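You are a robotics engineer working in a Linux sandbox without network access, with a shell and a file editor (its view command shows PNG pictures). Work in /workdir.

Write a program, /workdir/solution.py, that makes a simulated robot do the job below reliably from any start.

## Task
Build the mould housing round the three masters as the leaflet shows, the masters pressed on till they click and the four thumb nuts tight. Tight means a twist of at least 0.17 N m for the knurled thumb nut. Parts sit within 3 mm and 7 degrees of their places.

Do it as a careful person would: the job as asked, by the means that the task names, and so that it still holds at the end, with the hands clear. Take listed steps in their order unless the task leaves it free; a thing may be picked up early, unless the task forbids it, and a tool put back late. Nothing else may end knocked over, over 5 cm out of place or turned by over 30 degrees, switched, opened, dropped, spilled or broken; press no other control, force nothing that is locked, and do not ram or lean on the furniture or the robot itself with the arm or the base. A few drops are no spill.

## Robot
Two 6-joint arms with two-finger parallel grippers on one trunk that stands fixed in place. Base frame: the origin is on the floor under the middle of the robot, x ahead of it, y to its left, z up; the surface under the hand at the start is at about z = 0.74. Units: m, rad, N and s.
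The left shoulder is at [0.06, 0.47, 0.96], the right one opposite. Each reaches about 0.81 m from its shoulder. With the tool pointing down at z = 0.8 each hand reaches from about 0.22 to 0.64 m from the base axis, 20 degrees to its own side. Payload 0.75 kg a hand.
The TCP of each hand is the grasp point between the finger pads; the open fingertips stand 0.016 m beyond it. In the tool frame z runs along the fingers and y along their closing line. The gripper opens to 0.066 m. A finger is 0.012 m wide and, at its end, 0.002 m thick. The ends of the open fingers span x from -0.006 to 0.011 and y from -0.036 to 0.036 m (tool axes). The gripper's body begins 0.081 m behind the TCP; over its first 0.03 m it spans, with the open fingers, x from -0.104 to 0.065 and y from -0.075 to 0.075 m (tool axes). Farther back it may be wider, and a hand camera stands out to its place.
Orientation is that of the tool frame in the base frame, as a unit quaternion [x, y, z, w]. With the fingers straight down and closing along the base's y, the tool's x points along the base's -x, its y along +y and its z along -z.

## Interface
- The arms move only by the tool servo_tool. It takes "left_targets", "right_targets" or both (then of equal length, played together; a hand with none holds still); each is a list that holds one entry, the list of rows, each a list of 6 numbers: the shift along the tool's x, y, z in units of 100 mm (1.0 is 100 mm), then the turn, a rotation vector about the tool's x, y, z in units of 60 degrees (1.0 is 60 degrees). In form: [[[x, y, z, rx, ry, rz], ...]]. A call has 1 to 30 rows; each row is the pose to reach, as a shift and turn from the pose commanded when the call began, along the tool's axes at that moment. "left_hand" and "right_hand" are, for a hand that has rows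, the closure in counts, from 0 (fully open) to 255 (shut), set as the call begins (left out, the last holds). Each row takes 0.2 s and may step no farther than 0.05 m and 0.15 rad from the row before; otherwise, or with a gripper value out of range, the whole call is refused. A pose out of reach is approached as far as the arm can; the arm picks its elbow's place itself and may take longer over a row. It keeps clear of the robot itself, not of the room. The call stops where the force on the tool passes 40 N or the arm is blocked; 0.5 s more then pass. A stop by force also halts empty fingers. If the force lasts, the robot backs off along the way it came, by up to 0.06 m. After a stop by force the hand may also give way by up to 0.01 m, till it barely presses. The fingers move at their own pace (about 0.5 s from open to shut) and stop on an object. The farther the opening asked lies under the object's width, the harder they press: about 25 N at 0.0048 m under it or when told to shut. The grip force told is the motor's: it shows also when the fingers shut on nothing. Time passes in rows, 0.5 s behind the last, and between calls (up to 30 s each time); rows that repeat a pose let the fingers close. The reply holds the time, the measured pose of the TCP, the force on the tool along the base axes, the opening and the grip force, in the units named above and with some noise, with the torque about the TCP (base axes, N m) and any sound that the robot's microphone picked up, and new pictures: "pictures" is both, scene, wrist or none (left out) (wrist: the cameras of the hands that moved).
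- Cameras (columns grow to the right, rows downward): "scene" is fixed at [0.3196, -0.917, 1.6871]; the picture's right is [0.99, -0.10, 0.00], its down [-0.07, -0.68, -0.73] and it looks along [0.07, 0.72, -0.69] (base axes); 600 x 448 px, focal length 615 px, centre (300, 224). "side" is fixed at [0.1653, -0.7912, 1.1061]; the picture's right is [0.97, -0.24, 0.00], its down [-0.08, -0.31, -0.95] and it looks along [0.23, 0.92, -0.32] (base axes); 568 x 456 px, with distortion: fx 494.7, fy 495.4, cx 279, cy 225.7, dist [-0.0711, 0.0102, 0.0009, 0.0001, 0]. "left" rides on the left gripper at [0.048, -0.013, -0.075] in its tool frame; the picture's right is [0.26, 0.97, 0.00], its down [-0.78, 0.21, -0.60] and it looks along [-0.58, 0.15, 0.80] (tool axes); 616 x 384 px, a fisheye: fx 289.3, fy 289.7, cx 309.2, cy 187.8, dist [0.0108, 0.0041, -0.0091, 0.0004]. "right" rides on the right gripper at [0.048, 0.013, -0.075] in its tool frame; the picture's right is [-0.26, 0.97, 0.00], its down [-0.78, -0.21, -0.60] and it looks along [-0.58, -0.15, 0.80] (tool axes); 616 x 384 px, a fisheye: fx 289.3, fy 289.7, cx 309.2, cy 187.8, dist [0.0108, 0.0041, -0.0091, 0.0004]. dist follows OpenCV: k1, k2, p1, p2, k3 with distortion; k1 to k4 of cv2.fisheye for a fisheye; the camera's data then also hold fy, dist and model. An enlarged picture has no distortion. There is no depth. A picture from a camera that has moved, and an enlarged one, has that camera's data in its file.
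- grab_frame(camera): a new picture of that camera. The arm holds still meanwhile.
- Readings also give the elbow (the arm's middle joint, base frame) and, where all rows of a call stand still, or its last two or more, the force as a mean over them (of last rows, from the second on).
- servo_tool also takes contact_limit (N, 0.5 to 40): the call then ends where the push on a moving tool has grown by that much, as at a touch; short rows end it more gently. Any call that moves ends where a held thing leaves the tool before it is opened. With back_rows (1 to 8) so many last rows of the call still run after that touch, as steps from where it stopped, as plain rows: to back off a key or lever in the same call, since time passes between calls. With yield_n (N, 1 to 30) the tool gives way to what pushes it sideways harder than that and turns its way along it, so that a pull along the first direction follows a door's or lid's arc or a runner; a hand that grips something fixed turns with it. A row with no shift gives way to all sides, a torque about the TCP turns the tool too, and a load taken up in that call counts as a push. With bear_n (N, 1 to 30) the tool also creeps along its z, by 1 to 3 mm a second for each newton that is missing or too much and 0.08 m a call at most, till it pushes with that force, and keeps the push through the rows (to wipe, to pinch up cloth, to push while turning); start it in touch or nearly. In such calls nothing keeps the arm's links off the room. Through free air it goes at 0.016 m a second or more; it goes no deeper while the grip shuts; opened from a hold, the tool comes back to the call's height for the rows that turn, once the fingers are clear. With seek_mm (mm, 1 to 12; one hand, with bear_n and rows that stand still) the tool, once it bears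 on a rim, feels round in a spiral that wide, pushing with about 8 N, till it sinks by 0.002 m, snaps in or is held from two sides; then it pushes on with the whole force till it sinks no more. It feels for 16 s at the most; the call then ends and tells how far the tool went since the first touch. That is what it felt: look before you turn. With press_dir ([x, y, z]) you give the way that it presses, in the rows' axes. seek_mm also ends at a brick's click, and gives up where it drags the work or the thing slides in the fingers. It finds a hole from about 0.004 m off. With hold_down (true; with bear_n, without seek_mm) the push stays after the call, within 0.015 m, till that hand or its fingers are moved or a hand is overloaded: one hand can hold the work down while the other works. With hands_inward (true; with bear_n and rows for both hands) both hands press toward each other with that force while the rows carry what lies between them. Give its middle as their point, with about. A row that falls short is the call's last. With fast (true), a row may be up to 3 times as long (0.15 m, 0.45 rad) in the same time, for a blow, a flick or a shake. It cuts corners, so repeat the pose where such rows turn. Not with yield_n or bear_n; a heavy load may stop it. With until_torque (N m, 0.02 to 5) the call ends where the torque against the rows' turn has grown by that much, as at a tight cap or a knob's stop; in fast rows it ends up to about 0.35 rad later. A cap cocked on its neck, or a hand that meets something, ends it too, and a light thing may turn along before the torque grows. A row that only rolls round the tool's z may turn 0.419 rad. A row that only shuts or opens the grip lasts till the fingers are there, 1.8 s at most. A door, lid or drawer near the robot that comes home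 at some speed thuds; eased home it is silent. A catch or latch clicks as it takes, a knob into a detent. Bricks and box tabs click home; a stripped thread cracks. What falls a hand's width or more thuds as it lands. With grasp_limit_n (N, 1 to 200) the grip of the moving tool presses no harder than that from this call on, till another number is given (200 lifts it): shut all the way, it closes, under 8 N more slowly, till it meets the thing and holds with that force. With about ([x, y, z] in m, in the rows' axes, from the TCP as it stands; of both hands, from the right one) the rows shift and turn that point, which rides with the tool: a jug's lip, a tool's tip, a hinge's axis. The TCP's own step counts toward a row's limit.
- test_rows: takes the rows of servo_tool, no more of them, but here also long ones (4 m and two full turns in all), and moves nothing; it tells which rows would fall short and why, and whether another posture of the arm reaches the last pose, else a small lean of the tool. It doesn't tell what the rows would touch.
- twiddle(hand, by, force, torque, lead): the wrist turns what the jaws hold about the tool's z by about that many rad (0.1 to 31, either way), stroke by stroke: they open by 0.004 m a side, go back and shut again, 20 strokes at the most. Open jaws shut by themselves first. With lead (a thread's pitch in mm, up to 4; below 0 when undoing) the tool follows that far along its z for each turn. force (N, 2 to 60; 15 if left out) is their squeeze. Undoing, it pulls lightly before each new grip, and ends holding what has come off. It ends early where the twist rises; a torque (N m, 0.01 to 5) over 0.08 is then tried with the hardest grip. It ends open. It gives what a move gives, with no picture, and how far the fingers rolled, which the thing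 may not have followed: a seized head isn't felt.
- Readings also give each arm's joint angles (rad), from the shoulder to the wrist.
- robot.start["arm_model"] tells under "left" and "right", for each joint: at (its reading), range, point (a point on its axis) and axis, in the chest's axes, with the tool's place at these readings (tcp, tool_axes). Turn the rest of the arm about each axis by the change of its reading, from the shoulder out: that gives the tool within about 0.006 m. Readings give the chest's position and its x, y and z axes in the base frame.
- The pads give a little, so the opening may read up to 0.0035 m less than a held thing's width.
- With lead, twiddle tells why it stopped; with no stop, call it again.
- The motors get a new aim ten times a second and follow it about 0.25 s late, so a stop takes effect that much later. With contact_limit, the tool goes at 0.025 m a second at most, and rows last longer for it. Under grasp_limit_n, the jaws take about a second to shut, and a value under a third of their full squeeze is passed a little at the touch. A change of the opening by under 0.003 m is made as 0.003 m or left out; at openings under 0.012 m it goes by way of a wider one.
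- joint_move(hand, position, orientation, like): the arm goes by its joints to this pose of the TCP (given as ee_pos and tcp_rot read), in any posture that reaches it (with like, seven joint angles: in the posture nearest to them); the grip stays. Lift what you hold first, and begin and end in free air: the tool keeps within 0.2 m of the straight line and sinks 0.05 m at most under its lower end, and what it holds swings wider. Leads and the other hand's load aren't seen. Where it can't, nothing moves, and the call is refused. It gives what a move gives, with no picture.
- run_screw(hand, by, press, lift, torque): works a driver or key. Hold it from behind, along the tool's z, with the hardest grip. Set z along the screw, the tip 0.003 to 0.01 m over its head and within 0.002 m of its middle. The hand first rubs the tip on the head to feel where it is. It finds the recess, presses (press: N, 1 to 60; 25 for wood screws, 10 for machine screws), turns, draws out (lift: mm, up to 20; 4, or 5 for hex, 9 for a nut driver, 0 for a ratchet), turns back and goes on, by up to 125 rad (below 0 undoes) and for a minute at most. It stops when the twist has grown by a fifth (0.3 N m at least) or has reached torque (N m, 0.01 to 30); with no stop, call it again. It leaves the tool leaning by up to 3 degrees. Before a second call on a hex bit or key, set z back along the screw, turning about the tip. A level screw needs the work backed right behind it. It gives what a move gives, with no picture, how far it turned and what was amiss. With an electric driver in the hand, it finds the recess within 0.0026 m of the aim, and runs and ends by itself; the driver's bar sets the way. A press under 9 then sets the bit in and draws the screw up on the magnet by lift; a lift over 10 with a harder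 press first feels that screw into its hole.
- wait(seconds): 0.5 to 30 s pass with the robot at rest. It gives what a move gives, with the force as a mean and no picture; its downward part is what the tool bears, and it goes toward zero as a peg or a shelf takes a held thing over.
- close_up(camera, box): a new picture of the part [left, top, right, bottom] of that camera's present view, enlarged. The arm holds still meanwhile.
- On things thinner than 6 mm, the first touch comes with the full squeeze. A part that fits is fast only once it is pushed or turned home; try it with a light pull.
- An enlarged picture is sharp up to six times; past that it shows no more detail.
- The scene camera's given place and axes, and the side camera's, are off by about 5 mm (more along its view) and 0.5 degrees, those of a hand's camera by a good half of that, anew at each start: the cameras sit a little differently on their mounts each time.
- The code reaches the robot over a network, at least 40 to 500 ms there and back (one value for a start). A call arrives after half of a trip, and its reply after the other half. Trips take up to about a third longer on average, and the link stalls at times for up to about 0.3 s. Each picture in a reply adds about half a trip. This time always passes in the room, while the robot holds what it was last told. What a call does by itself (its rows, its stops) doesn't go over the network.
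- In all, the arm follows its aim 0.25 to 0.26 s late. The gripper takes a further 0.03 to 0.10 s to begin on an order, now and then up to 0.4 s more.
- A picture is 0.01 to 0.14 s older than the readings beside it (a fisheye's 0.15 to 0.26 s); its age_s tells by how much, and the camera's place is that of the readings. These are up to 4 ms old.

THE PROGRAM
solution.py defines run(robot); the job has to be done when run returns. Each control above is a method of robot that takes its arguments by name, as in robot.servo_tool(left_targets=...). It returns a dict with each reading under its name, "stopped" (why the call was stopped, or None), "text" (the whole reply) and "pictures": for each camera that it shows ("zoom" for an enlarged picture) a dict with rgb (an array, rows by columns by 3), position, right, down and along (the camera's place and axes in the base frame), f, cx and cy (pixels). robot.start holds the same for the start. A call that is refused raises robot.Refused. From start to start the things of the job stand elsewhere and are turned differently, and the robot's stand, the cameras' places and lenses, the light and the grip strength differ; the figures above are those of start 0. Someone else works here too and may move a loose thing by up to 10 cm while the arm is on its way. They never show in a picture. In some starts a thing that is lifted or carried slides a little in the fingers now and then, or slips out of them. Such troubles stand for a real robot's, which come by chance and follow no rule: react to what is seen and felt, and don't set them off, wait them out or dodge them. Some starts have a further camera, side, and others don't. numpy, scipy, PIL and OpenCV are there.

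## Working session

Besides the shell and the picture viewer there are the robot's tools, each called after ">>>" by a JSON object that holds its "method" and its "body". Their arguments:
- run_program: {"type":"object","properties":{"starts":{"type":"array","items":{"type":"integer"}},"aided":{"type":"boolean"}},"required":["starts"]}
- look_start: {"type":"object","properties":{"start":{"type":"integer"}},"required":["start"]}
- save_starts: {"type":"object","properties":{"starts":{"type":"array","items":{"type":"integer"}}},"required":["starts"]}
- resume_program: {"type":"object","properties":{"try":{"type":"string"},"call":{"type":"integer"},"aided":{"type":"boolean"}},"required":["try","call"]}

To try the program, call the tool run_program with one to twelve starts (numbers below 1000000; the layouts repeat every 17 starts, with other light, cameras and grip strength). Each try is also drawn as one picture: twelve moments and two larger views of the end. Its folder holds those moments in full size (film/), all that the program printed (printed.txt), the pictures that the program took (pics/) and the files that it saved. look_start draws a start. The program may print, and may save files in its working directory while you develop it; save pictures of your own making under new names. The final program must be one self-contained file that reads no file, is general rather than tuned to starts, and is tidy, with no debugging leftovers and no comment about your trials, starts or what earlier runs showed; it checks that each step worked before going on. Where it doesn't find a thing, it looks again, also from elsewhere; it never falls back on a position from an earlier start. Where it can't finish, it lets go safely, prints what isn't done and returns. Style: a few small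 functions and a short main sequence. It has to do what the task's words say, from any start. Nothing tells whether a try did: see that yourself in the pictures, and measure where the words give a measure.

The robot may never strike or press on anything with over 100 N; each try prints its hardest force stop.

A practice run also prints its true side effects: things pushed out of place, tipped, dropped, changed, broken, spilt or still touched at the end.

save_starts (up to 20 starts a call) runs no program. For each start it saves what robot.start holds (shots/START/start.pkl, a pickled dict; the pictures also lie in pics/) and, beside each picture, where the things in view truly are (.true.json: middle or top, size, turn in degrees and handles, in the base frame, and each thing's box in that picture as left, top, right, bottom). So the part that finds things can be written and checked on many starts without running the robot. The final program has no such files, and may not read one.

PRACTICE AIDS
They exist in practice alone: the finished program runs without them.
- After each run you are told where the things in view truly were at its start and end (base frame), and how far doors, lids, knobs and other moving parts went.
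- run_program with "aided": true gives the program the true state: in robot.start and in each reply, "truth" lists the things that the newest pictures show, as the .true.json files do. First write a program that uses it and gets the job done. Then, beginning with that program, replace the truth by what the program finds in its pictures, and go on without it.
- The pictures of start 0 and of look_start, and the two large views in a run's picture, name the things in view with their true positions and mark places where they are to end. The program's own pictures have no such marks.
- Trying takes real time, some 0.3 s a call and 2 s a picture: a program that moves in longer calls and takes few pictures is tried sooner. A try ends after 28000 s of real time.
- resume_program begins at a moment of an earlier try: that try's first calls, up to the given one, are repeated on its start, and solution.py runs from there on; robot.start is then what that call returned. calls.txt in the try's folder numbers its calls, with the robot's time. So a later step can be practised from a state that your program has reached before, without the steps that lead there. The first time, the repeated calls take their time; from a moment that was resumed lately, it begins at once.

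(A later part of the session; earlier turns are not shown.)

```bash
cd /workdir && cat src/e_calib.py src/f_scene.py src/g_bench.py
```

```text
# ---------------------------------------------------------------- calibration on the base plate

PLATE_HEIGHT = 0.763
BENCH_LOW, BENCH_HIGH = np.array([0.2, -0.45]), np.array([0.8, 0.6])


def spot_plate(view, grain=3 * MM):
    """A first guess at the plate: a white oblong with a red stripe, on green."""
    x, y = np.ix_(*(np.arange(low, high, grain) for low, high in zip(BENCH_LOW, BENCH_HIGH)))
    grid = np.stack(np.broadcast_arrays(x, y, PLATE_HEIGHT), -1)
    colours, seen = view.sample(view.pixels(grid)), view.shows(grid)
    r, g, b = np.moveaxis(colours, -1, 0)
    green = g - (r + b) / 2 > 0.08 * (g + 40)
    red = tone_level(colours, "red") > 40
    white = (colours.min(2) > 0.6 * np.percentile(g[seen], 90)) & ~green
    maps = [np.float32(seen * (mask - 0.4)) for mask in (white, green, red)]
    offsets = np.mgrid[-45:46, -45:46].transpose(1, 2, 0) * grain / MM
    best = (-np.inf, None)
    for yaw in np.arange(0, 360, 6) * DEG:
        x, y = np.moveaxis(offsets @ rot_z(yaw)[:2, :2], -1, 0)
        outside = np.maximum(abs(x) - 67.5, abs(y) - 97.5)
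        patches = [(outside < -3) & (outside > -22), (outside > 3) & (outside < 22), (abs(x + 62) < 5) & (abs(y) < 55)]
        score = sum(weight * cv2.filter2D(image, -1, np.float32(patch / patch.sum()))
                    for weight, image, patch in zip((1, 1, 0.7), maps, patches))
        if score.max() > best[0]:
            at = BENCH_LOW + np.array(np.unravel_index(score.argmax(), score.shape)) * grain
            best = score.max(), shift(*at, PLATE_HEIGHT) @ rot_z(yaw)
    return best[1]


def sight_plate(view, guess):
    """Fit the plate in a picture from a camera whose place is still some degrees off."""
    sight = guess[:3, 3] - view.T[:3, 3]
    guesses = [pose(sight * farther) @ about(guess[:3, 3], turn(unit(sight) * roll * DEG)) @ guess
               for farther in (0, -0.05, 0.05) for roll in range(-8, 9, 2)]
    start = nudged(view, PLATE, guesses, int(0.14 * view.focal[0]))
    return fit_pose([view], PLATE, start, doubt(20, 8), reaches=(24, 14, 7, 4))


def fit_fingers(arm, views):
    """Find the camera's true place on the hand from how the fingers look."""
    for view in views:
        view.T, view.screens = arm.eye, []
    starts = [shift(z=z * MM) for z in (0, -4, 4, -8, 8)]
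    fits = [fit_pose(views, arm.fingers, nudged(views[0], arm.fingers, [T], 40), doubt(4, 0.002), reaches=(14, 7, 4, 4))
            for T in starts]
    best = max(fits, key=lambda fit: fit.support)
    if best.support < 0.4:
        raise Trouble("the fingers are not seen")
    return inv(best.T) @ arm.eye


class Calibration:
    """The errors of both arms and the plate's pose, from sightings of the plate."""

    SPREAD = np.r_[np.full(6, 0.03), np.full(3, 1.5 * MM), 0.15 * MM, 0.15 * MM, 0.4 * MM, np.full(3, 0.004)]

    def __init__(self, arms, plate):
        self.arms, self.eyes = arms, [arm.eye for arm in arms]
        self.sightings = [[] for _ in arms]
        self.x = np.r_[plate[:3, 3], np.arctan2(plate[1, 0], plate[0, 0]), np.zeros(15 * len(arms))]

    @property
    def plate(self):
        return pose(self.x[:3]) @ rot_z(self.x[3])

    @staticmethod
    def eye(first, errors):
        return about(FINGERTIP, from_vector(errors[9:])) @ first

    def add(self, arm, view, fit):
        seen = inv(view.T) @ fit.T
        spread = np.linalg.inv(fit.information + np.linalg.inv(doubt(20, 8))) + doubt(0.25, 0.07)
        self.sightings[self.arms.index(arm)].append((view.read, seen, np.linalg.cholesky(np.linalg.inv(spread)).T))

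    def misses(self, x):
        plate, own = pose(x[:3]) @ rot_z(x[3]), x[4:].reshape(-1, 15)
        parts = [(own / self.SPREAD).ravel(), [(x[2] - PLATE_HEIGHT) / 0.005]]
        for arm, eye, errors, sightings in zip(self.arms, self.eyes, own, self.sightings):
            if sightings:
                read, seen, weight = map(np.array, zip(*sightings))
                camera = corrected(arm.shoulder, read, errors[:9]) @ self.eye(eye, errors)
                parts.append((weight @ to_vector(inv(plate) @ camera @ seen)[..., None]).ravel())
        return np.concatenate(parts)

    def solve(self, rounds=4):
        for softness in np.geomspace(30, 2.5, rounds):
            miss = self.misses(self.x)
            rates = np.array([self.misses(self.x + 1e-6 * step) - miss for step in np.eye(len(self.x))]).T / 1e-6
            weight = 1 / np.hypot(1, miss / softness)
            self.x = self.x - np.linalg.solve(rates.T @ (rates * weight[:, None]), rates.T @ (miss * weight))
        for arm, eye, errors in zip(self.arms, self.eyes, self.x[4:].reshape(-1, 15)):
            arm.errors, arm.eye = errors[:9], self.eye(eye, errors)


# ---------------------------------------------------------------- the scene and what may hit what

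BOARD, TABLE_EDGE, LEAFLET_EDGE = (-185, 115, 340), -225, 160
RACKS = [(SHORT_WALL, -85), (SHORT_WALL, -30), (LONG_WALL, 25), (LONG_WALL, 80)]
RACK_Y, FRAME_REST = -225, (40, 230)
HOMES = [(FRAME, shift(*np.array([*FRAME_REST, 3]) * MM))] + [(kind, shift(x * MM, RACK_Y * MM, 10 * MM)) for kind, x in RACKS]
TALLEST, LOOSE_TOP = 70 * MM, 48 * MM
STAND_FRONT, STAND_TOP = 0.183, 0.846


def fittings_shape():
    """The wooden blocks that hold the walls and the rails under the frame, in the plate's axes."""
    blocks = [prism(oblong(4.7, 5.8), -BOARD_DEPTH, 0, (x + 7.2 * a, RACK_Y + 0.72 * b * kind.half[1] / MM))
              for kind, x in RACKS for a in (1, -1) for b in (1, -1)]
    rails = [prism(oblong(60, 6), -BOARD_DEPTH, 0, np.add(FRAME_REST, (0, y))) for y in (40, -40)]
    return Shape([], blocks + rails)


FITTINGS = fittings_shape()


class Thing:
    def __init__(self, kind, T):
        self.kind, self.T, self.slot = kind, T, None

    @property
    def corners(self):
        return apply(self.T, self.kind.shape.corners)


def ground_height(x, y):
    """Height of the board or the table at places given in the plate's axes."""
    on_board = (x > BOARD[0] * MM) & (x < BOARD[1] * MM) & (abs(y) < BOARD[2] * MM)
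    return -np.where(on_board, BOARD_DEPTH, TABLE_DEPTH) * MM


class Relief:
    """A height map of everything in the way, widened by each of a few margins."""

    LOW, SIZE, MARGINS = np.array([-0.45, -0.6]), (850, 1200), (1, 3, 7)

    def __init__(self, board, plate, things, leaflet_edge, blind):
        self.back = inv(board)
        x, y = np.ix_(*(low + np.arange(n) * MM for low, n in zip(self.LOW, self.SIZE)))
        self.heights = np.float32(ground_height(x, y))
        for shape, T in [(PLATE, plate), (FITTINGS, board)] + [(thing.kind.shape, thing.T) for thing in things]:
            self.stamp(apply(self.back @ T, shape.skin(0.7 * MM)))
        self.ground = self.heights.copy()
        if blind:
            self.heights[:] = TALLEST + 20 * MM
        stand = board[0, 0] * x + board[0, 1] * y + board[0, 3] < STAND_FRONT
        self.heights[stand] = np.maximum(self.heights[stand], STAND_TOP - board[2, 3])
        self.heights = np.maximum(self.heights, np.float32(2.5 * (x - np.interp(y, *leaflet_edge)) - TABLE_DEPTH * MM))
        discs = [cv2.getStructuringElement(cv2.MORPH_ELLIPSE, (2 * m + 1,) * 2) for m in self.MARGINS]
        self.maps = [cv2.dilate(self.heights, disc) for disc in discs]

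    def cells(self, points):
        cells = ((points[..., :2] - self.LOW) / MM + 0.5).astype(np.int32)
        return np.clip(cells[..., 0], 0, self.SIZE[0] - 1), np.clip(cells[..., 1], 0, self.SIZE[1] - 1)

    def stamp(self, points):
        np.maximum.at(self.heights, self.cells(points), np.float32(points[:, 2]))

    def dropped(self, shape, T):
        """A pose moved up or down till the shape lies on what is under it."""
        points = apply(self.back @ T, shape.skin(3 * MM))
        return shift(z=np.sort(self.ground[self.cells(points)] - points[:, 2])[-4]) @ T

    def room(self, poses, points):
        """For each pose, with how many of the margins the points that ride on it stay clear."""
        levels, points = [np.zeros(0, int)], np.float32(points)
        for k in range(0, len(poses), 200):
            moved = apply(np.float32(self.back @ poses[k:k + 200]), points)
            which, low = np.nonzero((moved[..., 2] < TALLEST + 21 * MM) | (moved[..., 0] > LEAFLET_EDGE * MM))
            cells, height = self.cells(moved[which, low]), moved[which, low, 2]
            levels.append(sum(np.bincount(which, height <= heights[cells], len(moved)) == 0 for heights in self.maps))
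        return np.concatenate(levels)


@functools.cache
def hand_points(half_opening):
    """Points on the hand, those of the palm set out a little, and between fingers that are wide apart."""
    palm = [solid.skin(step * MM) for solid, step in zip(PALM.solids, (10, 8, 10, 30))]
    palm = [points + 3 * MM * unit(points - solid.middle) for points, solid in zip(palm, PALM.solids)]
    fingers = [solid.skin(step * MM) for solid, step in zip(finger_shape(half_opening).solids, (4, 8, 12) * 2)]
    gaps = [block((-x, x), (0,), (z,)) for x, z in ((16, -25), (23, -41), (30, -58)) if half_opening > 14]
    return np.concatenate(fingers + gaps + palm)


# ---------------------------------------------------------------- moving about

class Bench:
    """The two arms and what is known of the things before them."""

    def __init__(self, robot):
        self.robot, self.arms = robot, [Arm(robot, name) for name in ("left", "right")]
        self.things, self.slots, self.blind, self.calibration = [], leaflet(), True, None
        self.board = self.plate = shift(0.47, 0, PLATE_HEIGHT)

    def move_plate(self, T):
        for thing in self.things:
            if thing.slot is not None:
                thing.T = T @ inv(self.plate) @ thing.T
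        self.plate = T

    def other(self, arm):
        return self.arms[arm is self.arms[0]]

    def relief(self, *without, also=()):
        held = [arm.held for arm in self.arms]
        things = [thing for thing in self.things if thing not in without and thing not in held]
        return Relief(self.board, self.plate, things + list(also), self.leaflet_edge(), self.blind)

    def leaflet_edge(self):
        """How far the hands may go toward the leaflet, all along the board: farther where a part lies out there."""
        y = np.arange(-0.6, 0.6, 0.01)
        edge = np.full_like(y, LEAFLET_EDGE * MM)
        for thing in self.things:
            x, middle = apply(inv(self.board), thing.T[:3, 3])[:2]
            edge = np.maximum(edge, min(x + 0.035, 0.21) - 0.4 * np.maximum(abs(y - middle) - 0.03, 0))
        return y, edge


def screens(bench, T, thing=None):
    """What may hide a thing at a pose: the racks, other things close to it, and the fingers that hold it."""
    near = [t for t in bench.things if t is not thing and np.linalg.norm(t.T[:3, 3] - T[:3, 3]) < 0.13]
    hands = [(arm.fingers, arm.tool) for arm in bench.arms if thing and arm.held is thing]
    return [(t.kind.shape, t.T) for t in near] + [(FITTINGS, bench.board)] + hands


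def load_points(arm):
    points = hand_points(round(arm.width / 2 / MM))
    if arm.held is None:
        return points
    return np.r_[points, apply(arm.hold, arm.held.kind.shape.skin(4 * MM))]


def hand_gap(tool, half_opening, poses):
    """How far a hand at each of these poses stays from one at the tool's pose."""
    points = apply(inv(tool) @ poses, np.r_[PALM.skin(25 * MM), finger_shape(6).skin(20 * MM)])
    return np.minimum(PALM.distance(points), finger_shape(half_opening).distance(points)).min(-1)


def rest_pose(arm):
    return hand_down((0.22, 0.44 * arm.side, 1.0))


def raised(arm, T, height):
    """A pose this much higher, drawn in toward the shoulder as far as the arm's reach demands."""
    inward = unit((arm.shoulder - T[:3, 3]) * (1, 1, 0))
    poses = pose(height * UP + np.outer(np.arange(0, 0.1, 0.005), inward)) @ T
    return poses[np.argmax(arm.slack(poses) > 0.02)]


def route(bench, arm, goal):
    """A clear way to a pose: straight by the joints, or over the top."""
    relief, points, start = bench.relief(), load_points(arm), arm.tool
    best, far = (0, None), np.hypot(*(goal - start)[:2, 3]) > 0.04
    least = [max(bench.board[2, 3] + LOOSE_TOP - apply(T, points)[:, 2].min(), 0) * far for T in (start, goal)]
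    for rise, drop in np.add(sorted(itertools.product((0, 0.03, 0.06, 0.1, 0.16), repeat=2), key=sum), least):
        stops = [start] + [raised(arm, T, h) for T, h in ((start, rise), (goal, drop)) if h] + [goal]
        fine = np.concatenate([arm.way(a, b, 8 * MM, 0.05) for a, b in zip(stops, stops[1:])])
        room = relief.room(fine, points)
        inner = relief.room(shift(z=-10 * MM) @ fine, points)[4:-4]
        level = room.min() and room.min() + min(inner, default=3)
        if level > best[0]:
            best = level, stops
        if level >= min(room[0], room[-1]) + 3:
            break
    if not best[0]:
        raise Trouble("no clear way for the " + arm.name + " arm")
    return np.concatenate([arm.way(a, b) for a, b in zip(best[1], best[1][1:])])


def travel(bench, arm, goal, opening=None):
    if not arm.follow(route(bench, arm, goal), opening, 2) or gap(arm.tool, goal)[0] > 28 * MM:
        raise Trouble("the " + arm.name + " arm was stopped on its way")


def park(bench, arm):
    if gap(arm.tool, rest_pose(arm))[0] > 0.03:
        travel(bench, arm, rest_pose(arm))
    if arm.adrift:
        arm.zero()


def viewpoints(bench, arm, point, distances, leans=(0, 20, 40)):
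    """Poses within reach and clear of everything in which the camera sees a point just past the fingertips."""
    heading = np.arctan2(*(point - arm.shoulder)[1::-1])
    poses = np.array([hand_down((0, 0, 0), heading + roll * DEG, lean * DEG, heading + side * DEG)
                      for roll in range(-150, 151, 30) for lean in leans for side in (-50, 0, 50)[lean == 0:3 - (lean == 0)]])
    sight = unit(FINGERTIP - arm.eye[:3, 3])
    poses = np.concatenate([pose(point - apply(poses, arm.eye[:3, 3] + distance * sight)) @ poses for distance in distances])
    poses = poses[arm.slack(poses) > 0.08]
    return poses[bench.relief().room(shift(z=-10 * MM) @ poses, load_points(arm)) == 3]


def find_plate(bench, arm):
    """Look down from one place after another till the plate is seen, stripe and all."""
    for x, y, roll in [(0.3, 0.15, 0), (0.4, 0.2, -0.4), (0.28, 0.05, 0.3), (0.36, 0.33, -0.8), (0.42, 0.1, -1.2)]:
        T = hand_down((x, y * arm.side, 1.06), roll * arm.side, 0.15, -0.7 * arm.side)
        if arm.slack(T) < 0:
            continue
        travel(bench, arm, T)
        view = arm.look()
        guess = spot_plate(view)
        fits = [sight_plate(view, guess @ rot_z(half_turn)) for half_turn in (0, np.pi)]
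        stripes = [apply(fit.T, np.linspace((-62.5, -50, 0), (-62.5, 50, 0), 21) * MM) for fit in fits]
        reds = [(view.clear(s) & (tone_level(view.sample(view.pixels(s)), "red") > 30)).sum() for s in stripes]
        if max(reds) > 7 and fits[np.argmax(reds)].support > 0.55:
            return fits[np.argmax(reds)].T
    raise Trouble("the base plate is not found")


def calibrate(bench, arm, count=8):
    """Sight the plate from postures that differ as much as possible, and solve for the arm's errors."""
    poses = viewpoints(bench, arm, bench.plate[:3, 3], (0.21, 0.26), (0, 15, 30, 45))
    joints = arm.joints(poses) * (3, 3, 3, 2, 2, 1)
    chosen = [np.argmin(abs(joints[:, 5]))]
    while len(chosen) < count:
        chosen.append(np.linalg.norm(joints[:, None] - joints[chosen], axis=2).min(1).argmax())
    views = []
    for T in poses[sorted(chosen, key=lambda k: joints[k, 5])]:
        travel(bench, arm, T)
        views.append(arm.look(apply(arm.tool, arm.fingers.corners[arm.fingers.corners[:, 2] > 0]), 35))
    fits = [sight_plate(view, bench.plate) for view in views]
    good = [(view, fit) for view, fit in zip(views, fits) if fit.support > 0.55]
    if len(good) < count / 2 + 1:
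        raise Trouble("the plate is seen too seldom to calibrate the " + arm.name + " arm")
    for view, fit in good:
        bench.calibration.add(arm, view, fit)
    bench.calibration.eyes[bench.arms.index(arm)] = fit_fingers(arm, views[::3])
    bench.calibration.solve()
    bench.board = bench.plate = bench.calibration.plate


def overview(bench, arm, x, y, distance=0.3):
    """A wide picture round a place of the board, as much from above as the arm can."""
    poses = viewpoints(bench, arm, apply(bench.board, (x * MM, y * MM, -BOARD_DEPTH * MM)), (distance,), (0, 12, 24, 36))
    if not len(poses):
        return []
    cameras = poses @ arm.eye
    cost = 3 * cameras[:, 2, 2] + abs(cameras[:, 0, 0]) + 0.2 * abs(arm.joints(poses) - arm.joints(arm.tool)).max(1)
    travel(bench, arm, poses[cost.argmin()], OPENING)
    return [arm.look()]
```

```bash
cd /workdir && cat src/h_plan.py src/i_find.py
```

```text
# ---------------------------------------------------------------- choosing grasps and regrasps

REGRASP, SPARE, SKEWS = 4.0, 6 * MM, np.array([0, -12, 12]) * DEG


class Slot:
    """Where a part has to go, in the plate's axes; it begins to engage at entry above that."""

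    def __init__(self, kind, x, y, z, entry, yaw=0):
        self.kind, self.T, self.entry = kind, shift(x * MM, y * MM, z * MM) @ rot_z(yaw * DEG), entry * MM
        self.thing, self.done, self.turned = None, False, 0


def sits(bench, thing, slot):
    """Whether a part is in a slot, to judge by its last sighting; a nut may be anywhere along its thread."""
    offset = apply(inv(bench.plate), thing.T[:3, 3]) - slot.T[:3, 3]
    offset[2] -= np.clip(offset[2], -5 * MM, 0) * (thing.kind is NUT)
    return np.linalg.norm(offset) < 4 * MM and gap(thing.T @ thing.kind.likes, bench.plate @ slot.T)[1].min() < 10 * DEG


def strain(arm, relief, poses, widths, rise=30 * MM):
    """How awkward tool poses are for an arm; infinite where it cannot reach them or would touch something."""
    costs = np.full(poses.shape[:-2], np.inf)
    halves = np.broadcast_to(np.round((widths / 2 + SPARE) / MM).astype(int), costs.shape)
    for half in np.unique(halves):
        fit = (halves == half) & (abs(poses[..., 2, 1]) < 0.55) & (poses[..., 2, 2] < -0.3)
        if fit.any():
            slack = np.minimum(arm.slack(poses[fit]), arm.slack(shift(z=rise) @ poses[fit]))
            fit[fit] = slack > 0.03
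            room = relief.room(poses[fit], hand_points(int(half)))
            steep = np.maximum(poses[fit][:, 2, 2] + 0.7, 0) + poses[fit][:, 2, 1] ** 2
            stretch = 0.25 / (arm.joints(poses[fit])[:, 2] - 0.2) ** 2
            costs[fit] = 0.05 / slack[slack > 0.03] + stretch + np.array([np.inf, 3, 0.7, 0])[room] + 8 * steep
            for T in arm.unlucky:
                costs[fit] += 1.5 * (np.dot((12, 3), gap(T, poses[fit])) < 1.5)
    return costs


def standing(thing):
    return abs(thing.T[2, 2]) > 0.7


def skewed(thing, poses, angle):
    """Tool poses turned so that the part turns to suit as the fingers shut: a wall tips in its rack, others swivel."""
    if thing.kind in WALLS and standing(thing):
        return about(thing.T[:3, 3] - 17 * MM * UP, turn(np.multiply.outer(angle / 2, thing.T[:3, 1]))) @ poses
    return about(apply(poses, PINCH), rot_z(angle)) @ poses


def pick_costs(bench, relief, thing):
    """The cost of taking a part as it lies, by arm, skew, like of the part and grasp."""
    kind = thing.kind
    poses = skewed(thing, (thing.T @ kind.likes)[:, None] @ kind.grasps, SKEWS[:, None, None])
    costs = np.array([strain(arm, relief, poses, kind.widths) for arm in bench.arms])
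    return costs + 2 * (1 + poses[..., 2, 2]) + kind.risks + 10 * abs(SKEWS)[:, None, None]


def free_spots(bench, relief, shun=None, count=9):
    """Level places, well apart and far from everything, where a part may be put down."""
    x, y = np.mgrid[-165:100:10, -305:306:10].reshape(2, -1) * MM
    grid = np.ix_(*(low + np.arange(n) * MM for low, n in zip(relief.LOW, relief.SIZE)))
    free = cv2.distanceTransform(np.uint8(relief.heights < ground_height(*grid) + 2 * MM), cv2.DIST_L2, 3)
    places = np.c_[x, y, ground_height(x, y)]
    clearance = free[relief.cells(places)] * MM
    merit = np.where(clearance > 35 * MM, np.minimum(clearance, 0.06) - 0.08 * abs(y) - 0.2 * abs(x + 0.145), -np.inf)
    if shun is not None:
        merit[np.linalg.norm(apply(bench.board, places) - shun[:3, 3], axis=1) < 0.11] = -np.inf
    spots = []
    while len(spots) < count and merit.max() > -np.inf:
        spots.append(places[merit.argmax()])
        merit[np.linalg.norm(places - spots[-1], axis=1) < 55 * MM] = -np.inf
    return bench.board @ pose(spots)


def stances(kind):
    """Ways to let a part go on the ground: its pose, the rest that it comes to, and how far it topples into that."""
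    options = []
    for number, (tilt, spin) in enumerate(kind.stances):
        for topple in (0, kind.topple / 2, kind.topple) if tilt == 0 else (0,):
            for twist in {spin, kind.stances[-1][1]} if tilt == 0 else (spin,):
                for side in (1, -1) if tilt + topple else (1,):
                    T = kind.grounded(rot_y(side * (tilt + topple) * DEG) @ rot_z(twist * DEG))
                    for yaw in range(0, 360, 15):
                        rest = (yaw + 90 - 90 * side) % (360 // kind.flips) if tilt % 180 else (yaw + twist) % (360 // kind.spins)
                        options.append((rot_z(yaw * DEG) @ T, 24 * number + rest // 15, topple))
    return map(np.array, zip(*options))


@functools.cache
def hands_apart(kind):
    """For each grasp of one hand and each of the other (on each like of the part), whether both fit on it at once."""
    second = (kind.likes[:, None] @ kind.grasps).reshape(-1, 4, 4)
    points = np.r_[PALM.skin(20 * MM), finger_shape(8).skin(9 * MM)]
    apart = np.zeros((len(kind.grasps), len(second)), bool)
    for k, first in enumerate(kind.grasps):
        solids = PALM.solids + finger_shape(round((kind.widths[k] / 2 + SPARE) / MM)).solids
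        wide = np.flatnonzero(second[:, :3, 2] @ first[:3, 2] < 0.2)
        moved = apply(inv(first) @ second[wide], points)
        apart[k, wide] = np.all([solid.distance(moved).min(1) > 12 * MM for solid in solids], 0)
    return apart.reshape(len(kind.grasps), len(kind.likes), -1)


class Plan:
    """The cheapest way to get a part into its slot, by way of the board or the other hand where need be."""

    def __init__(self, bench, thing, slot, detour=False):
        self.bench, self.thing, self.slot, self.kind, self.detour = bench, thing, slot, thing.kind, detour
        self.relief = bench.relief(thing)
        self.seats = bench.plate @ slot.T @ self.kind.likes
        self.onward = np.array([self.seating(arm, self.kind.grasps, self.kind.widths).min(0) for arm in bench.arms])
        self.direct, self.stops = self.onward.copy(), None
        self.facings = [(0, 0, 0)] if standing(thing) else [(0, 0, 0), (0, 40, 0), (0, 40, 40), (0, 40, -40), (0, 0, 40), (0, 0, -40)]

    def seating(self, arm, grasps, widths):
        lean = np.arccos(np.clip(-grasps[:, 2, 2], -1, 1))
        off_centre = np.hypot(*apply(grasps, PINCH)[:, :2].T)
        costs = strain(arm, self.relief, self.seats[:, None] @ grasps, widths - 3 * MM, self.slot.entry + 12 * MM)
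        return costs + 4 * lean ** 2 + 20 * off_centre

    def add_stops(self):
        """Work out what it costs to go on from each place and rest on the board."""
        kind, spots = self.kind, free_spots(self.bench, self.relief, self.thing.T if self.detour else None)
        poses, rests, topples = stances(kind)
        self.stops = (spots[:, None] @ poses).reshape(-1, 4, 4)
        rests = (72 * np.arange(len(spots))[:, None] + rests).ravel()
        topples = np.tile(topples, len(spots))
        costs = np.array([strain(arm, self.relief, self.stops[:, None] @ kind.grasps, kind.widths) for arm in self.bench.arms])
        for _ in range(3):
            worth = np.full(rests.max() + 1, np.inf)
            np.minimum.at(worth, rests[topples == 0], (costs + kind.risks + self.onward[:, None]).min((0, 2))[topples == 0])
            self.worth = worth[rests] + REGRASP + topples / 20
            by_stop = (costs + self.worth[:, None]).min(1)
            self.onward = np.minimum(self.direct, by_stop)
        if self.detour:
            self.onward = by_stop

    def meetings(self, giver, grasps):
        """For a wall in these grasps: the cheapest pose in the air to pass it on, and the other hand's grasp."""
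        kind, taker = self.kind, self.bench.other(giver)
        rolls = (rot_x(np.arange(24) * 15 * DEG) @ rot_z(np.array([0, np.pi]))[:, None]).reshape(-1, 4, 4)
        air = (pose((0.34, 0, 0.93)) @ turn(np.array(self.facings) * DEG)[:, None] @ rolls).reshape(-1, 4, 4)
        second = (kind.likes[:, None] @ kind.grasps).reshape(-1, 4, 4)
        costs = []
        for arm, held in ((giver, grasps), (taker, second)):
            poses = air[:, None] @ held
            slack = np.minimum(arm.slack(poses), arm.slack(poses @ shift(z=-50 * MM)))
            clear = apply(poses.reshape(-1, 4, 4), PALM.corners)[..., 2].min(1).reshape(slack.shape) > STAND_TOP + 15 * MM
            costs.append(np.where((slack > 0.1) & clear & (poses[..., 2, 2] < 0.05), 0.2 / np.maximum(slack, 0.1), np.inf))
        nearest = np.add(*gap(grasps[:, None], kind.grasps) * np.array([30, 1])[:, None, None]).argmin(1)
        onward = np.tile(self.onward[self.bench.arms.index(taker)], len(kind.likes))
        taking = np.where(hands_apart(kind).reshape(len(kind.grasps), -1)[nearest], onward, np.inf)
        options = []
        for giving, onward in zip(costs[0].T, taking):
            total = giving[:, None] + costs[1] + onward
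            where, which = np.unravel_index(total.argmin(), total.shape)
            options.append((total.min() + REGRASP, air[where], *divmod(which, len(kind.grasps))))
        return options

    def first_grasp(self):
        """Cost and arm, then skew, like of the part and number of the grasp with which to pick it up."""
        kind, costs = self.kind, pick_costs(self.bench, self.relief, self.thing)
        if self.detour or (costs + self.onward[:, None, None]).min() > REGRASP + 2:
            if kind.topple:
                self.add_stops()
            for _ in range(2 * (kind in WALLS)):
                passing = [[option[0] for option in self.meetings(arm, kind.grasps)] for arm in self.bench.arms]
                self.onward = np.minimum(self.direct, passing)
        total = costs + self.onward[:, None, None]
        side, skew, like, number = np.unravel_index(total.argmin(), total.shape)
        return total.min(), self.bench.arms[side], SKEWS[skew], like, number

    def next_move(self, arm):
        """What to do with the part as it truly sits in the hand: the kind of move and its goal."""
        grasp, width = inv(arm.hold)[None], np.array([arm.width + 1.5 * MM])
        costs = self.seating(arm, grasp, width)[:, 0] + (np.inf if self.detour else 0)
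        options = [(costs.min(), "seat", self.slot.T @ self.kind.likes[costs.argmin()])]
        if costs.min() > REGRASP and self.kind.topple:
            if self.stops is None:
                self.add_stops()
            costs = strain(arm, self.relief, self.stops @ grasp, width) + self.worth
            options.append((costs.min(), "rest", self.stops[costs.argmin()]))
        elif costs.min() > REGRASP and self.kind in WALLS:
            cost, *meeting = self.meetings(arm, grasp)[0]
            options.append((cost, "pass", meeting))
        cost, move, goal = min(options, key=lambda option: option[0])
        if cost == np.inf:
            raise Trouble("no way to go on with the " + self.kind.name)
        return move, goal


def leaflet():
    """All slots in the order of the leaflet's steps."""
    top = 48 - POCKET_DEPTH
    return ([Slot(kind, 0, y, kind.half[2] / MM + 0.5, PEG_TOP - 0.5) for kind, y in ((EGG, 40), (CRYSTAL, 0), (CONE, -40))]
            + [Slot(POST, x, y, top - 24, STUD_TOP + POCKET_DEPTH) for x, y in STUDS[::-1]]
            + [Slot(LONG_WALL, x, 0, 22, top) for x in (45, -45)]
            + [Slot(SHORT_WALL, 0, y, 22, top, 90) for y in (75, -75)]
            + [Slot(FRAME, 0, 0, top + 3, STUD_TOP - top)]
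            + [Slot(NUT, x, y, STUD_TOP + 4.8, 1.7) for x, y in STUDS[::-1]])


# ---------------------------------------------------------------- finding the parts

HUES = {"orange": (27, 11, 0.55), "red": (-2, 15, 0.45), "purple": (271, 25, 0.3), "blue": (205, 20, 0.2), "brass": (52, 16, 0.1)}
GRAIN, GOOD_MATCH, FAIR_MATCH, SURE_MATCH = 2 * MM, 0.3, 0.45, 0.53


def likeness(view, grid, grounds):
    """For each tone, where a grid looks like a part of it; grey parts are what differs from the ground round them."""
    bright = (view.rgb.min(2) > 0.8 * view.rgb.max(2)) & (view.rgb[..., 1] > 0.7 * np.percentile(view.rgb[..., 1], 98))
    white = np.median(view.rgb[bright], 0) if bright.sum() > 500 else np.full(3, 200)
    rgb = np.float32((view.sample(view.pixels(grid), cv2.GaussianBlur(view.rgb, (0, 0), 0.7)) + 1) / white)
    hue, saturation, value = cv2.split(cv2.cvtColor(rgb, cv2.COLOR_RGB2HSV))
    maps = {tone: (abs(wrap(hue - middle, 360)) < width) & (saturation > least) for tone, (middle, width, least) in HUES.items()}
    odd, level = np.zeros_like(hue), np.log(rgb)
    for ground in filter(np.any, grounds):
        plain = np.float32(ground & (np.linalg.norm(level - np.median(level[ground], 0), axis=2) < 0.5))[..., None]
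        mean = cv2.blur(level * plain, (51, 51)) / (cv2.blur(plain, (51, 51))[..., None] + 1e-4)
        odd += ground * np.clip(np.linalg.norm(level - mean, axis=2) / 0.4, 0, 1)
    maps["any"] = odd * ((saturation < 0.3) | (abs(hue - 140) < 30)) * ~maps["brass"]
    maps["black"] = (saturation < 0.25) & (value < 0.45)
    maps["brass"] = maps["brass"] + 0.2 * odd
    return {tone: np.float16(image) for tone, image in maps.items()}


def best_views(views, point, count=4):
    """Near views, from different sides, in which the fingers leave a point free."""
    points, chosen = point + block((-12, 12), (-12, 12), (0,)), []
    sights = np.array([view.T[:3, 3] - point for view in views])
    merit = np.array([view.clear(points).mean() ** 2 for view in views]) / np.linalg.norm(sights, axis=1)
    while len(chosen) < count and merit.max() > 0:
        chosen.append(views[merit.argmax()])
        merit *= np.minimum(np.linalg.norm(unit(sights) - unit(sights[merit.argmax()]), axis=1) / 0.4, 1)
    return chosen


class Survey:
    """Wide pictures laid over the ground, in which to look for loose parts."""

    def __init__(self, bench):
        self.bench, self.views, self.weights, self.maps = bench, [], [], []
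        x, y = np.mgrid[TABLE_EDGE + 4:LEAFLET_EDGE + 15:GRAIN / MM, -500:500:GRAIN / MM]
        self.grid = apply(bench.board, np.dstack([x, y, np.full_like(x, -BOARD_DEPTH)]) * MM)
        outside = np.max([BOARD[0] - x, x - BOARD[1], abs(y) - BOARD[2]], 0)
        self.grounds = outside < -6, outside > 6

    def add(self, views):
        known = [(thing.kind.shape, thing.T) for thing in self.bench.things] + [(FITTINGS, self.bench.board)]
        for view in views:
            seen, distance = view.shows(self.grid, known), np.linalg.norm(self.grid - view.T[:3, 3], axis=2)
            self.views.append(view)
            self.weights.append(np.float32(seen * sum(self.grounds) * (0.3 / distance) ** 4))
            self.maps.append(likeness(view, self.grid, [seen & ground for ground in self.grounds]))

    def places(self, kind, count):
        """The places that look most like a kind of part, leaving out what known things account for."""
        size, tried = kind.half[:2].max(), np.zeros(self.grid.shape[:2], bool)
        on_plate = (abs(apply(inv(self.bench.plate), self.grid)[..., :2]) < PLATE.corners.max(0)[:2] + 10 * MM).all(2)
        for _ in range(count):
            total = sum(weight * maps[kind.tone] for weight, maps in zip(self.weights, self.maps))
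            total, weight = (cv2.GaussianBlur(a, (0, 0), 0.6 * size / GRAIN) for a in (total, sum(self.weights)))
            image = total / (weight + 0.2 + 0.2 * cv2.dilate(weight, np.ones((41, 41)))) * np.where(on_plate, 0.25, 1)
            place = self.grid[np.unravel_index(np.where(tried, -1, image).argmax(), image.shape)]
            tried |= np.linalg.norm(self.grid - place, axis=2) < max(size, 25 * MM)
            yield place

    def fit(self, kind, T):
        """Refine a pose; one that is nearly level is made so, and counts a little more."""
        views, covers = best_views(self.views, T[:3, 3]), screens(self.bench, T)
        fit = fit_pose(views, kind.shape, T, doubt(3, 8), covers, (7, 4, 3))
        level = settled(self.bench, kind, fit.T)
        rise, tilt = gap(level, fit.T)
        if rise < 7 * MM and tilt * kind.half.max() < 3.7 * MM:
            fit.T = fit_pose(views, kind.shape, level, seen_from(level, doubt((3, 3, 0.05), (0.05, 0.05, 8))), covers, (4, 3)).T
            fit.support += 0.05
        return fit

    def examine(self, kind, place):
        """Try a kind of part in every way that it can lie at a place, and give the best fit."""
        views, relief, covers = best_views(self.views, place), self.bench.relief(), screens(self.bench, pose(place))
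        slides = np.mgrid[-8:9, -8:9, 0:1].reshape(3, -1).T * max(2 * MM, kind.half.max() / 20)
        tries = [sorted((slid(views, kind.shape, relief.dropped(kind.shape, pose(place) @ T), slides, 2, covers) for T in lies),
                        key=lambda option: -option[0])[:2] for lies in kind.lies]
        tries = sorted(itertools.chain(*tries), key=lambda option: -option[0])[:5]
        tries = [slid(views, kind.shape, relief.dropped(kind.shape, T), slides / 2, 1, covers)[1] for _, T in tries]
        return max((self.fit(kind, T) for T in tries), key=lambda fit: fit.support)

    def accept(self, kind, fit, least=SURE_MATCH):
        if fit.support < least or any(gap(thing.T, fit.T)[0] < 12 * MM for thing in self.bench.things):
            return False
        self.bench.things.append(Thing(kind, fit.T))
        for view, weight in zip(self.views, self.weights):
            weight *= view.shows(self.grid, [(kind.shape, fit.T)])
        return True

    def search(self, kind, hints, again):
        """Look for the missing parts of a kind; again gives more pictures of a doubtful place."""
        doubtful = []
        for view in self.views:
            view.slopes.clear()
        for place in itertools.chain(self.places(kind, missing(self.bench, kind) + 5), hints):
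            if not missing(self.bench, kind):
                return
            fit = self.examine(kind, place)
            if not self.accept(kind, fit):
                doubtful.append((fit.support - 0.02 * len(doubtful), fit.T[:3, 3]))
        for _, place in sorted(doubtful, key=lambda option: -option[0]):
            if missing(self.bench, kind):
                self.add(again(place))
                self.accept(kind, self.examine(kind, place), FAIR_MATCH)


def missing(bench, kind):
    return KIT[kind] - sum(thing.kind is kind for thing in bench.things)


def settled(bench, kind, T):
    """The level rest, on the plate, the board or the table, that is nearest to a pose."""
    ups = np.array([(T @ like)[:3, :3] @ rest[2, :3] for rest in kind.rests for like in kind.likes])
    T = about(T[:3, 3], swing(ups[ups[:, 2].argmax()], UP)) @ T
    drops = bench.board[2, 3] - np.array([0, BOARD_DEPTH, TABLE_DEPTH]) * MM - apply(T, kind.shape.corners)[:, 2].min()
    return shift(z=min(drops, key=abs)) @ T


def look_round(bench, point):
    """Wide pictures of a place from several sides."""
    x, y, _ = apply(inv(bench.board), point) / MM
    arm, views = bench.arms[int(point[1] < 0)], []
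    park(bench, bench.other(arm))
    with contextlib.suppress(Trouble):
        for dx, dy in (-70, 0), (20, 60), (20, -60):
            views += overview(bench, arm, x + dx, y + dy, 0.22)
    return views


def take_stock(bench):
    """Find the plate and every part that is not built in yet, first where it is expected and then anywhere."""
    survey, views = Survey(bench), []
    for arm in sorted(bench.arms, key=lambda arm: -gap(arm.tool, rest_pose(arm))[0]):
        for x, y in [(-130, 70), (-130, 290), (-60, 400), (130, 300), (130, 100), (0, 100)]:
            views += overview(bench, arm, x, y * arm.side)
        park(bench, arm)
    if not bench.blind:
        track_plate(bench, best_views(views, bench.plate[:3, 3]), 12 * MM, rot_z(np.arange(-20, 21, 5) * DEG))
    for slot in bench.slots:
        if slot.thing and not slot.done:
            slot.thing.slot, slot.thing = None, None
    expected = [(t.kind, t.T) for t in bench.things if t.slot is None] or [(kind, bench.board @ T) for kind, T in HOMES]
    bench.things, bench.blind = [t for t in bench.things if t.slot is not None], False
    survey.add(views)
    gone = [(kind, T) for kind, T in expected if not survey.accept(kind, survey.fit(kind, T), FAIR_MATCH)]
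    for kind in KIT:
        survey.search(kind, [T[:3, 3] for other, T in gone if other is kind], functools.partial(look_round, bench))
    debug_stock(bench, survey)
```

```bash
cd /workdir && cat src/j_hands.py
```

```text
# ---------------------------------------------------------------- fine motions

class Approach:
    """Toward a goal along a line in short steps, steered by the readings so that given points keep to that line."""

    EASE = np.array([1.3, 2, 3, 10, 10, 12]) * 1e-3

    def __init__(self, arm, goal, points=(FINGERTIP,), axis=UP):
        self.arm, self.goal, self.points, self.axis = arm, goal, np.array(points), axis
        self.focus, self.at_ease = self.points.mean(0), None
        self.across = np.eye(3) - np.outer(axis, axis)

    @property
    def miss(self):
        return (apply(self.goal, self.focus) - apply(self.arm.tool, self.focus)) @ self.across

    @property
    def height(self):
        return (apply(self.arm.tool, self.focus) - apply(self.goal, self.focus)) @ self.axis

    @property
    def stray(self):
        return np.linalg.norm((apply(self.arm.tool, self.points) - apply(self.goal, self.points)) @ self.across, axis=1).max()

    def command(self, changes):
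        if not self.arm.drive(self.arm.joints(self.arm.target) + changes):
            raise Trouble("the " + self.arm.name + " arm was stopped")

    def step(self, rise, gain=0.6):
        """Move along the line; sideways it is mostly the wrist that steers, as it has the least friction."""
        along, rates = np.eye(3) - self.across, self.arm.rates(self.focus)
        miss = np.r_[self.miss, to_vector(self.goal @ inv(self.arm.tool))[3:]]
        care = (np.kron(np.diag([1, 0]), self.across / (0.3 * MM) ** 2 + along / (2 * MM) ** 2)
                + np.kron(np.diag([0, 1]), self.across / (0.45 * DEG) ** 2 + along / (0.15 * DEG) ** 2))
        steer = np.linalg.solve(rates.T @ care @ rates + np.diag(self.EASE ** -2), rates.T @ care @ miss)
        self.command(gain * steer + np.linalg.solve(rates, np.r_[rise * self.axis, 0, 0, 0]))

    def push(self, force, rows=1):
        """Have the joints' springs add a force to what the hand bears on."""
        if self.at_ease is None:
            self.at_ease = self.arm.joints(self.arm.target)
        self.command(np.outer(np.arange(1, rows + 1) / rows, force @ self.arm.rates(self.focus)[:3] / STIFFNESS))

    def ease(self):
        """Take the push off again, slowly."""
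        if self.at_ease is not None:
            self.command(np.outer(np.linspace(0.2, 1, 5), self.at_ease - self.arm.joints(self.arm.target)))
        self.at_ease = None

    def swoop(self, level, opening=None):
        """Go to a level without steering."""
        end = pose(level * self.axis) @ self.goal
        count = int(max(gap(self.arm.tool, end) / np.array([10 * MM, 0.1]))) + 2
        if not self.arm.follow(between(self.arm.tool, end, np.arange(1, count + 1) / count), opening):
            raise Trouble("the " + self.arm.name + " arm was stopped")

    def sink(self, level, step=3 * MM):
        """Go on to a level; tells whether nothing was in the way."""
        mark, idle, free = self.height, 0, max(self.arm.load, 1.5)
        while self.height > level + 0.7 * MM:
            drop = np.clip(self.height - level, 1.2 * MM, step)
            self.step(-drop, 0.6 if self.arm.load < free + 2 else 0.2)
            idle += drop
            if self.height < mark - 0.8 * MM:
                mark, idle, free = self.height, 0, min(max(self.arm.load, 1.5), free + 0.5)
            if self.arm.load > free + 8 or idle > 5 * MM and self.arm.load > free + 3.5 or idle > 16 * MM:
                self.step(idle + 2 * MM, 0)
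                return False
        return True

    def line_up(self, tolerance, tries=7):
        for _ in range(tries):
            if self.stray < tolerance:
                break
            self.step(0, 0.7)

    def climb(self, level):
        for _ in range(20):
            if self.height > level:
                break
            self.step((8 if self.arm.load > -2 else 4.5) * MM)


# ---------------------------------------------------------------- picking and placing

def match(views, shape, T, spread, covers, turns):
    """Fit a shape near a pose, searching a little wider, and in these turns, if it does not match well at once."""
    fit = fit_pose(views, shape, T, spread, covers, (24, 14, 7, 4))
    if fit.support >= FAIR_MATCH:
        return fit
    variances, axes = np.linalg.eigh(spread[:3, :3])
    slides = np.mgrid[0:1, -8:9, -8:9].reshape(3, -1).T * 0.5 * np.sqrt(variances) @ (T[:3, :3] @ axes).T
    starts = [slid(views, shape, T @ turned, slides, 4, covers)[1] for turned in turns]
    fits = [fit_pose(views, shape, start, spread, covers, (14, 7, 4)) for start in starts]
    return best_of([(fit.support + 0.05, fit)] + [(other.support, other) for other in fits])[1]


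def sight(bench, arm, thing, spread, turns=(np.eye(4),)):
    """Refine a thing's pose in a new picture; tells whether it matched."""
    view = arm.look(thing.corners, 25)
    fit = match([view], thing.kind.shape, thing.T, spread, screens(bench, thing.T, thing), turns)
    debug_fit(bench, arm, view, thing, fit)
    if fit.support > GOOD_MATCH:
        thing.T = fit.T
    return fit.support > GOOD_MATCH


def sight_lying(bench, arm, thing):
    """Refine the pose of a thing that lies on the ground."""
    tilt = 1.5 if gap(settled(bench, thing.kind, thing.T), thing.T)[1] < 2 * DEG else 5
    turns = inv(thing.T) @ about(thing.T[:3, 3], rot_z(np.array([0, -15, 15, -30, 30]) * DEG)) @ thing.T
    if not sight(bench, arm, thing, seen_from(thing.T, doubt((3, 3, tilt / 2), (tilt, tilt, 5))), turns):
        raise Trouble("the " + thing.kind.name + " is not where it was")


def track_plate(bench, views, spread=2 * MM, turns=(np.eye(4),)):
    """Measure anew where the plate stands, as it can slide: by the frame once that is on, and then by itself."""
    fits, leeway = [], np.inf
    for frame in [thing for thing in bench.things if thing.kind is FRAME and thing.slot] + [None]:
        shape, T = (FRAME.shape, frame.T) if frame else (PLATE, bench.plate)
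        covers = [(thing.kind.shape, thing.T) for thing in bench.things if thing is not frame]
        fits.append(match(views, shape, T, doubt((spread / MM,) * 2 + (0.02,), (0.005, 0.005, spread / 3 / MM)), covers, turns))
        debug_plate(bench, views[0], fits[-1], covers, shape)
        if fits[-1].support > FAIR_MATCH and gap(fits[-1].T, T)[0] < leeway:
            bench.move_plate(fits[-1].T @ inv(T) @ bench.plate)
            spread, turns, leeway = 1.2 * MM, (), 2.4 * MM
    if max(fit.support for fit in fits) < GOOD_MATCH and fits[0].count > 40:
        raise Trouble("the base plate is not where it was")


def look_at_slot(bench, arm, slot):
    size = np.maximum(slot.kind.half[:2].max(), 35 * MM) / MM
    track_plate(bench, [arm.look(apply(bench.plate, slot.T[:3, 3]) + block((-size, size), (-size, size), (-35, 0)))])


def inspect(bench, arm):
    """Measure how the part sits in the fingers."""
    thing = arm.held
    thing.T = arm.tool @ arm.hold
    turns = inv(arm.hold) @ about(PINCH, rot_y(np.array([0, -10, 10, -20, 20, -32, 32]) * DEG)) @ arm.hold
    if not arm.holding or not sight(bench, arm, thing, seen_from(arm.hold, doubt((1.5, 0.4, 1.5), (1, 4, 1))), turns):
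        raise Trouble("the " + thing.kind.name + " is not seen in the hand")
    arm.hold = inv(arm.tool) @ thing.T


def close_on(arm, thing, like, number):
    """Shut the fingers on a thing, which comes to lie square and midway between them."""
    kind = thing.kind
    arm.grip(0)
    arm.grip(0)
    if abs(arm.width + 1.5 * MM - kind.widths[number]) > 3.5 * MM:
        raise Trouble("the fingers missed the " + kind.name)
    hold = inv(arm.tool) @ thing.T @ kind.likes[like]
    pinch = hold @ kind.grasps[number] @ pose(PINCH)
    squared = about(pinch[:3, 3], swing(pinch[:3, 1], (0, 1, 0)))
    arm.held, arm.hold = thing, shift(y=-pinch[1, 3]) @ squared @ hold


def pick(bench, arm, thing, skew, like, number):
    kind = thing.kind
    expected = thing.T @ kind.likes[like]
    park(bench, bench.other(arm))
    top = thing.corners[:, 2].max() - apply(expected @ kind.grasps[number], FINGERTIP)[2]
    travel(bench, arm, raised(arm, skewed(thing, expected @ kind.grasps[number], skew), top + 18 * MM), kind.widths[number] + 2 * SPARE)
    sight_lying(bench, arm, thing)
    like = gap(thing.T @ kind.likes, expected)[1].argmin()
    approach = Approach(arm, skewed(thing, thing.T @ kind.likes[like] @ kind.grasps[number], skew))
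    approach.swoop(top + 4 * MM)
    approach.sink(6 * MM, 6 * MM)
    approach.sink(0 if top > 4 * MM else -3 * MM)
    if approach.height > 3 * MM:
        approach.swoop(top + 18 * MM)
        raise Trouble("the fingers cannot get round the " + kind.name)
    approach.line_up(1.2 * MM, 3)
    close_on(arm, thing, like, number)
    approach.climb(14 * MM if kind in WALLS else 4 * MM)
    approach.swoop(35 * MM)
    inspect(bench, arm)


def let_go(bench, arm, spare=SPARE):
    """Open the fingers and draw them up clear of the part."""
    thing, approach = arm.held, Approach(arm, arm.tool)
    thing.T, arm.held = arm.tool @ arm.hold, None
    arm.follow(arm.tool[None], arm.width + 1.5 * MM + 2 * spare, 2)
    top = thing.corners[:, 2].max() - apply(arm.tool, FINGERTIP)[2]
    approach.climb(min(top, 12 * MM))
    approach.swoop(top + 20 * MM)


def bring(bench, arm, T):
    """Carry the part to a pose and see how it sits in the fingers."""
    travel(bench, arm, T @ inv(arm.hold))
    inspect(bench, arm)


def unveiling(arm, T, point):
    """A pose of the held part, moved aside as far as it takes for the camera to see a point past it."""
    camera = inv(arm.hold) @ arm.eye
    for U in pose(np.outer(np.arange(0, 36, 5) * MM, unit((T @ camera)[:3, 1] * (1, 1, 0)))) @ T:
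        if arm.slack(U @ inv(arm.hold)) > 0.02 and not arm.held.kind.shape.hides(camera[:3, 3], apply(inv(U), [point]), 3 * MM)[0]:
            return U
    return T


def lowering(arm, T):
    """The approach that takes the held part down to a pose, steered by its lowest points."""
    corners = arm.held.kind.shape.corners
    heights = apply(T, corners)[:, 2]
    return Approach(arm, T @ inv(arm.hold), apply(arm.hold, corners[heights < heights.min() + 2 * MM]))


def put_down(bench, arm, T):
    bring(bench, arm, shift(z=20 * MM) @ T)
    thing, approach = arm.held, lowering(arm, T)
    approach.swoop(7 * MM)
    approach.sink(-4 * MM)
    if approach.height > 5 * MM:
        raise Trouble("the " + thing.kind.name + " does not get down to the board")
    let_go(bench, arm)
    thing.T = settled(bench, thing.kind, thing.T)
    sight_lying(bench, arm, thing)


def hand_over(bench, giver, T, like, number):
    """Pass a wall to the other hand in the air."""
    taker, thing = bench.other(giver), giver.held
    grasp = thing.kind.likes[like] @ thing.kind.grasps[number]
    bring(bench, giver, T)
    travel(bench, taker, thing.T @ grasp @ shift(z=-45 * MM), 24 * MM)
    sight(bench, taker, thing, doubt(1.5, 1))
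    goal = thing.T @ grasp
    approach = Approach(taker, goal, axis=-goal[:3, 2])
    approach.swoop(8 * MM)
    approach.line_up(2 * MM, 3)
    approach.swoop(0)
    approach.line_up(1 * MM, 4)
    close_on(taker, thing, like, number)
    giver.held = None
    giver.grip(giver.width + 21 * MM)
    Approach(giver, giver.tool, axis=-giver.tool[:3, 2]).swoop(50 * MM)
    park(bench, giver)
    inspect(bench, taker)
    return taker


def insert(bench, arm, slot, seat):
    """Lower the part into its slot, lifting it and aiming anew each time it catches."""
    for other in bench.arms:
        other.heard = ""
    for attempt in range(8):
        aside = rot_z(2.4 * attempt)[:3, 0] * 0.45 * MM * np.sqrt(max(attempt - 1, 0))
        above = shift(z=slot.entry + 20 * MM) @ bench.plate @ seat
        bring(bench, arm, unveiling(arm, above, apply(bench.plate, seat[:3, 3]) - 5 * MM * UP) if slot.kind is NUT else above)
        look_at_slot(bench, arm, slot)
        approach = lowering(arm, pose(aside) @ bench.plate @ seat)
        approach.swoop(slot.entry + 10 * MM)
        approach.sink(slot.entry + 2.5 * MM, 2 * MM)
        approach.line_up(0.5 * MM)
        debug_step(approach, "gate")
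        if approach.sink(slot.entry - 4 * MM, 1.5 * MM):
            approach.sink(min(6 * MM, slot.entry), 7 * MM)
            approach.sink(-5 * MM, 2.5 * MM)
        debug_step(approach, "end")
        at_limit = arm.joints(arm.tool)[1] > JOINT_HIGH[1] - 0.04
        if approach.height < (9 if at_limit and slot.entry > 20 * MM else 3.2 if slot.kind is NUT else 2.2) * MM:
            return approach
        approach.climb(slot.entry + 3 * MM)
    raise Trouble("the " + slot.kind.name + " does not go in")


def clicked(bench):
    return any(sound in arm.heard for arm in bench.arms for sound in ("snap", "click"))


def push_till_click(bench, approach, most):
    """Push down harder and harder, and sideways against the way that the master tips, till it clicks or slips."""
    lowest = approach.height - 3 * MM
    for _ in range(most // 4 + 3):
        if clicked(bench) or approach.height < lowest or np.linalg.norm(approach.miss) > 5 * MM:
            break
        approach.push(0.5 * approach.miss / MM - np.clip(most - approach.arm.load, 0, 4) * UP)
        debug_step(approach, "press")
    approach.ease()


def prodding(arm, relief, point, leans):
    """Poses of the shut hand with its tip on a point, and how badly each suits a push straight down."""
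    turns = rot_z(np.arange(24)[:, None] * 15 * DEG) @ rot_y(np.pi + np.r_[0, leans, np.negative(leans)] * DEG)
    poses = pose(point) @ turns.reshape(-1, 4, 4) @ pose(-FINGERTIP)
    askew = abs(np.cross(unit((point - arm.shoulder) * (1, 1, 0)), poses[:, :3, 2])[:, 2])
    return poses, strain(arm, relief, shift(z=5 * MM) @ poses, 0) + 8 * askew


def press_home(bench, thing):
    """Press a master on with the shut fingers on its top."""
    kind, relief, top = thing.kind, bench.relief(thing), thing.kind.half[2] * UP
    poses, costs = map(np.array, zip(*(prodding(arm, relief, apply(thing.T, top), (10, 20, 30, 40)) for arm in bench.arms)))
    costs += 8 * (1 + poses[..., 2, 2]) + [np.dot((3, 0.15), gap(arm.tool, poses[0])) for arm in bench.arms]
    side, number = np.unravel_index(costs.argmin(), costs.shape)
    arm, hold = bench.arms[side], pose(-apply(thing.T, top)) @ poses[side, number]
    park(bench, bench.other(arm))
    travel(bench, arm, shift(z=22 * MM) @ poses[side, number], 30 * MM)
    if not sight(bench, arm, thing, doubt((1.5, 1.5, 0.3), (1.5, 1.5, 0.01 if kind.round else 2))):
        raise Trouble("the " + kind.name + " is not seen on its peg")
    approach = Approach(arm, pose(apply(thing.T, top)) @ hold)
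    approach.swoop(13 * MM, 0)
    approach.sink(5.5 * MM)
    approach.line_up(0.5 * MM, 4)
    approach.sink(-3 * MM, 2 * MM)
    push_till_click(bench, approach, 32)
    approach.climb(approach.height + 3 * MM)
    approach.swoop(25 * MM)
```

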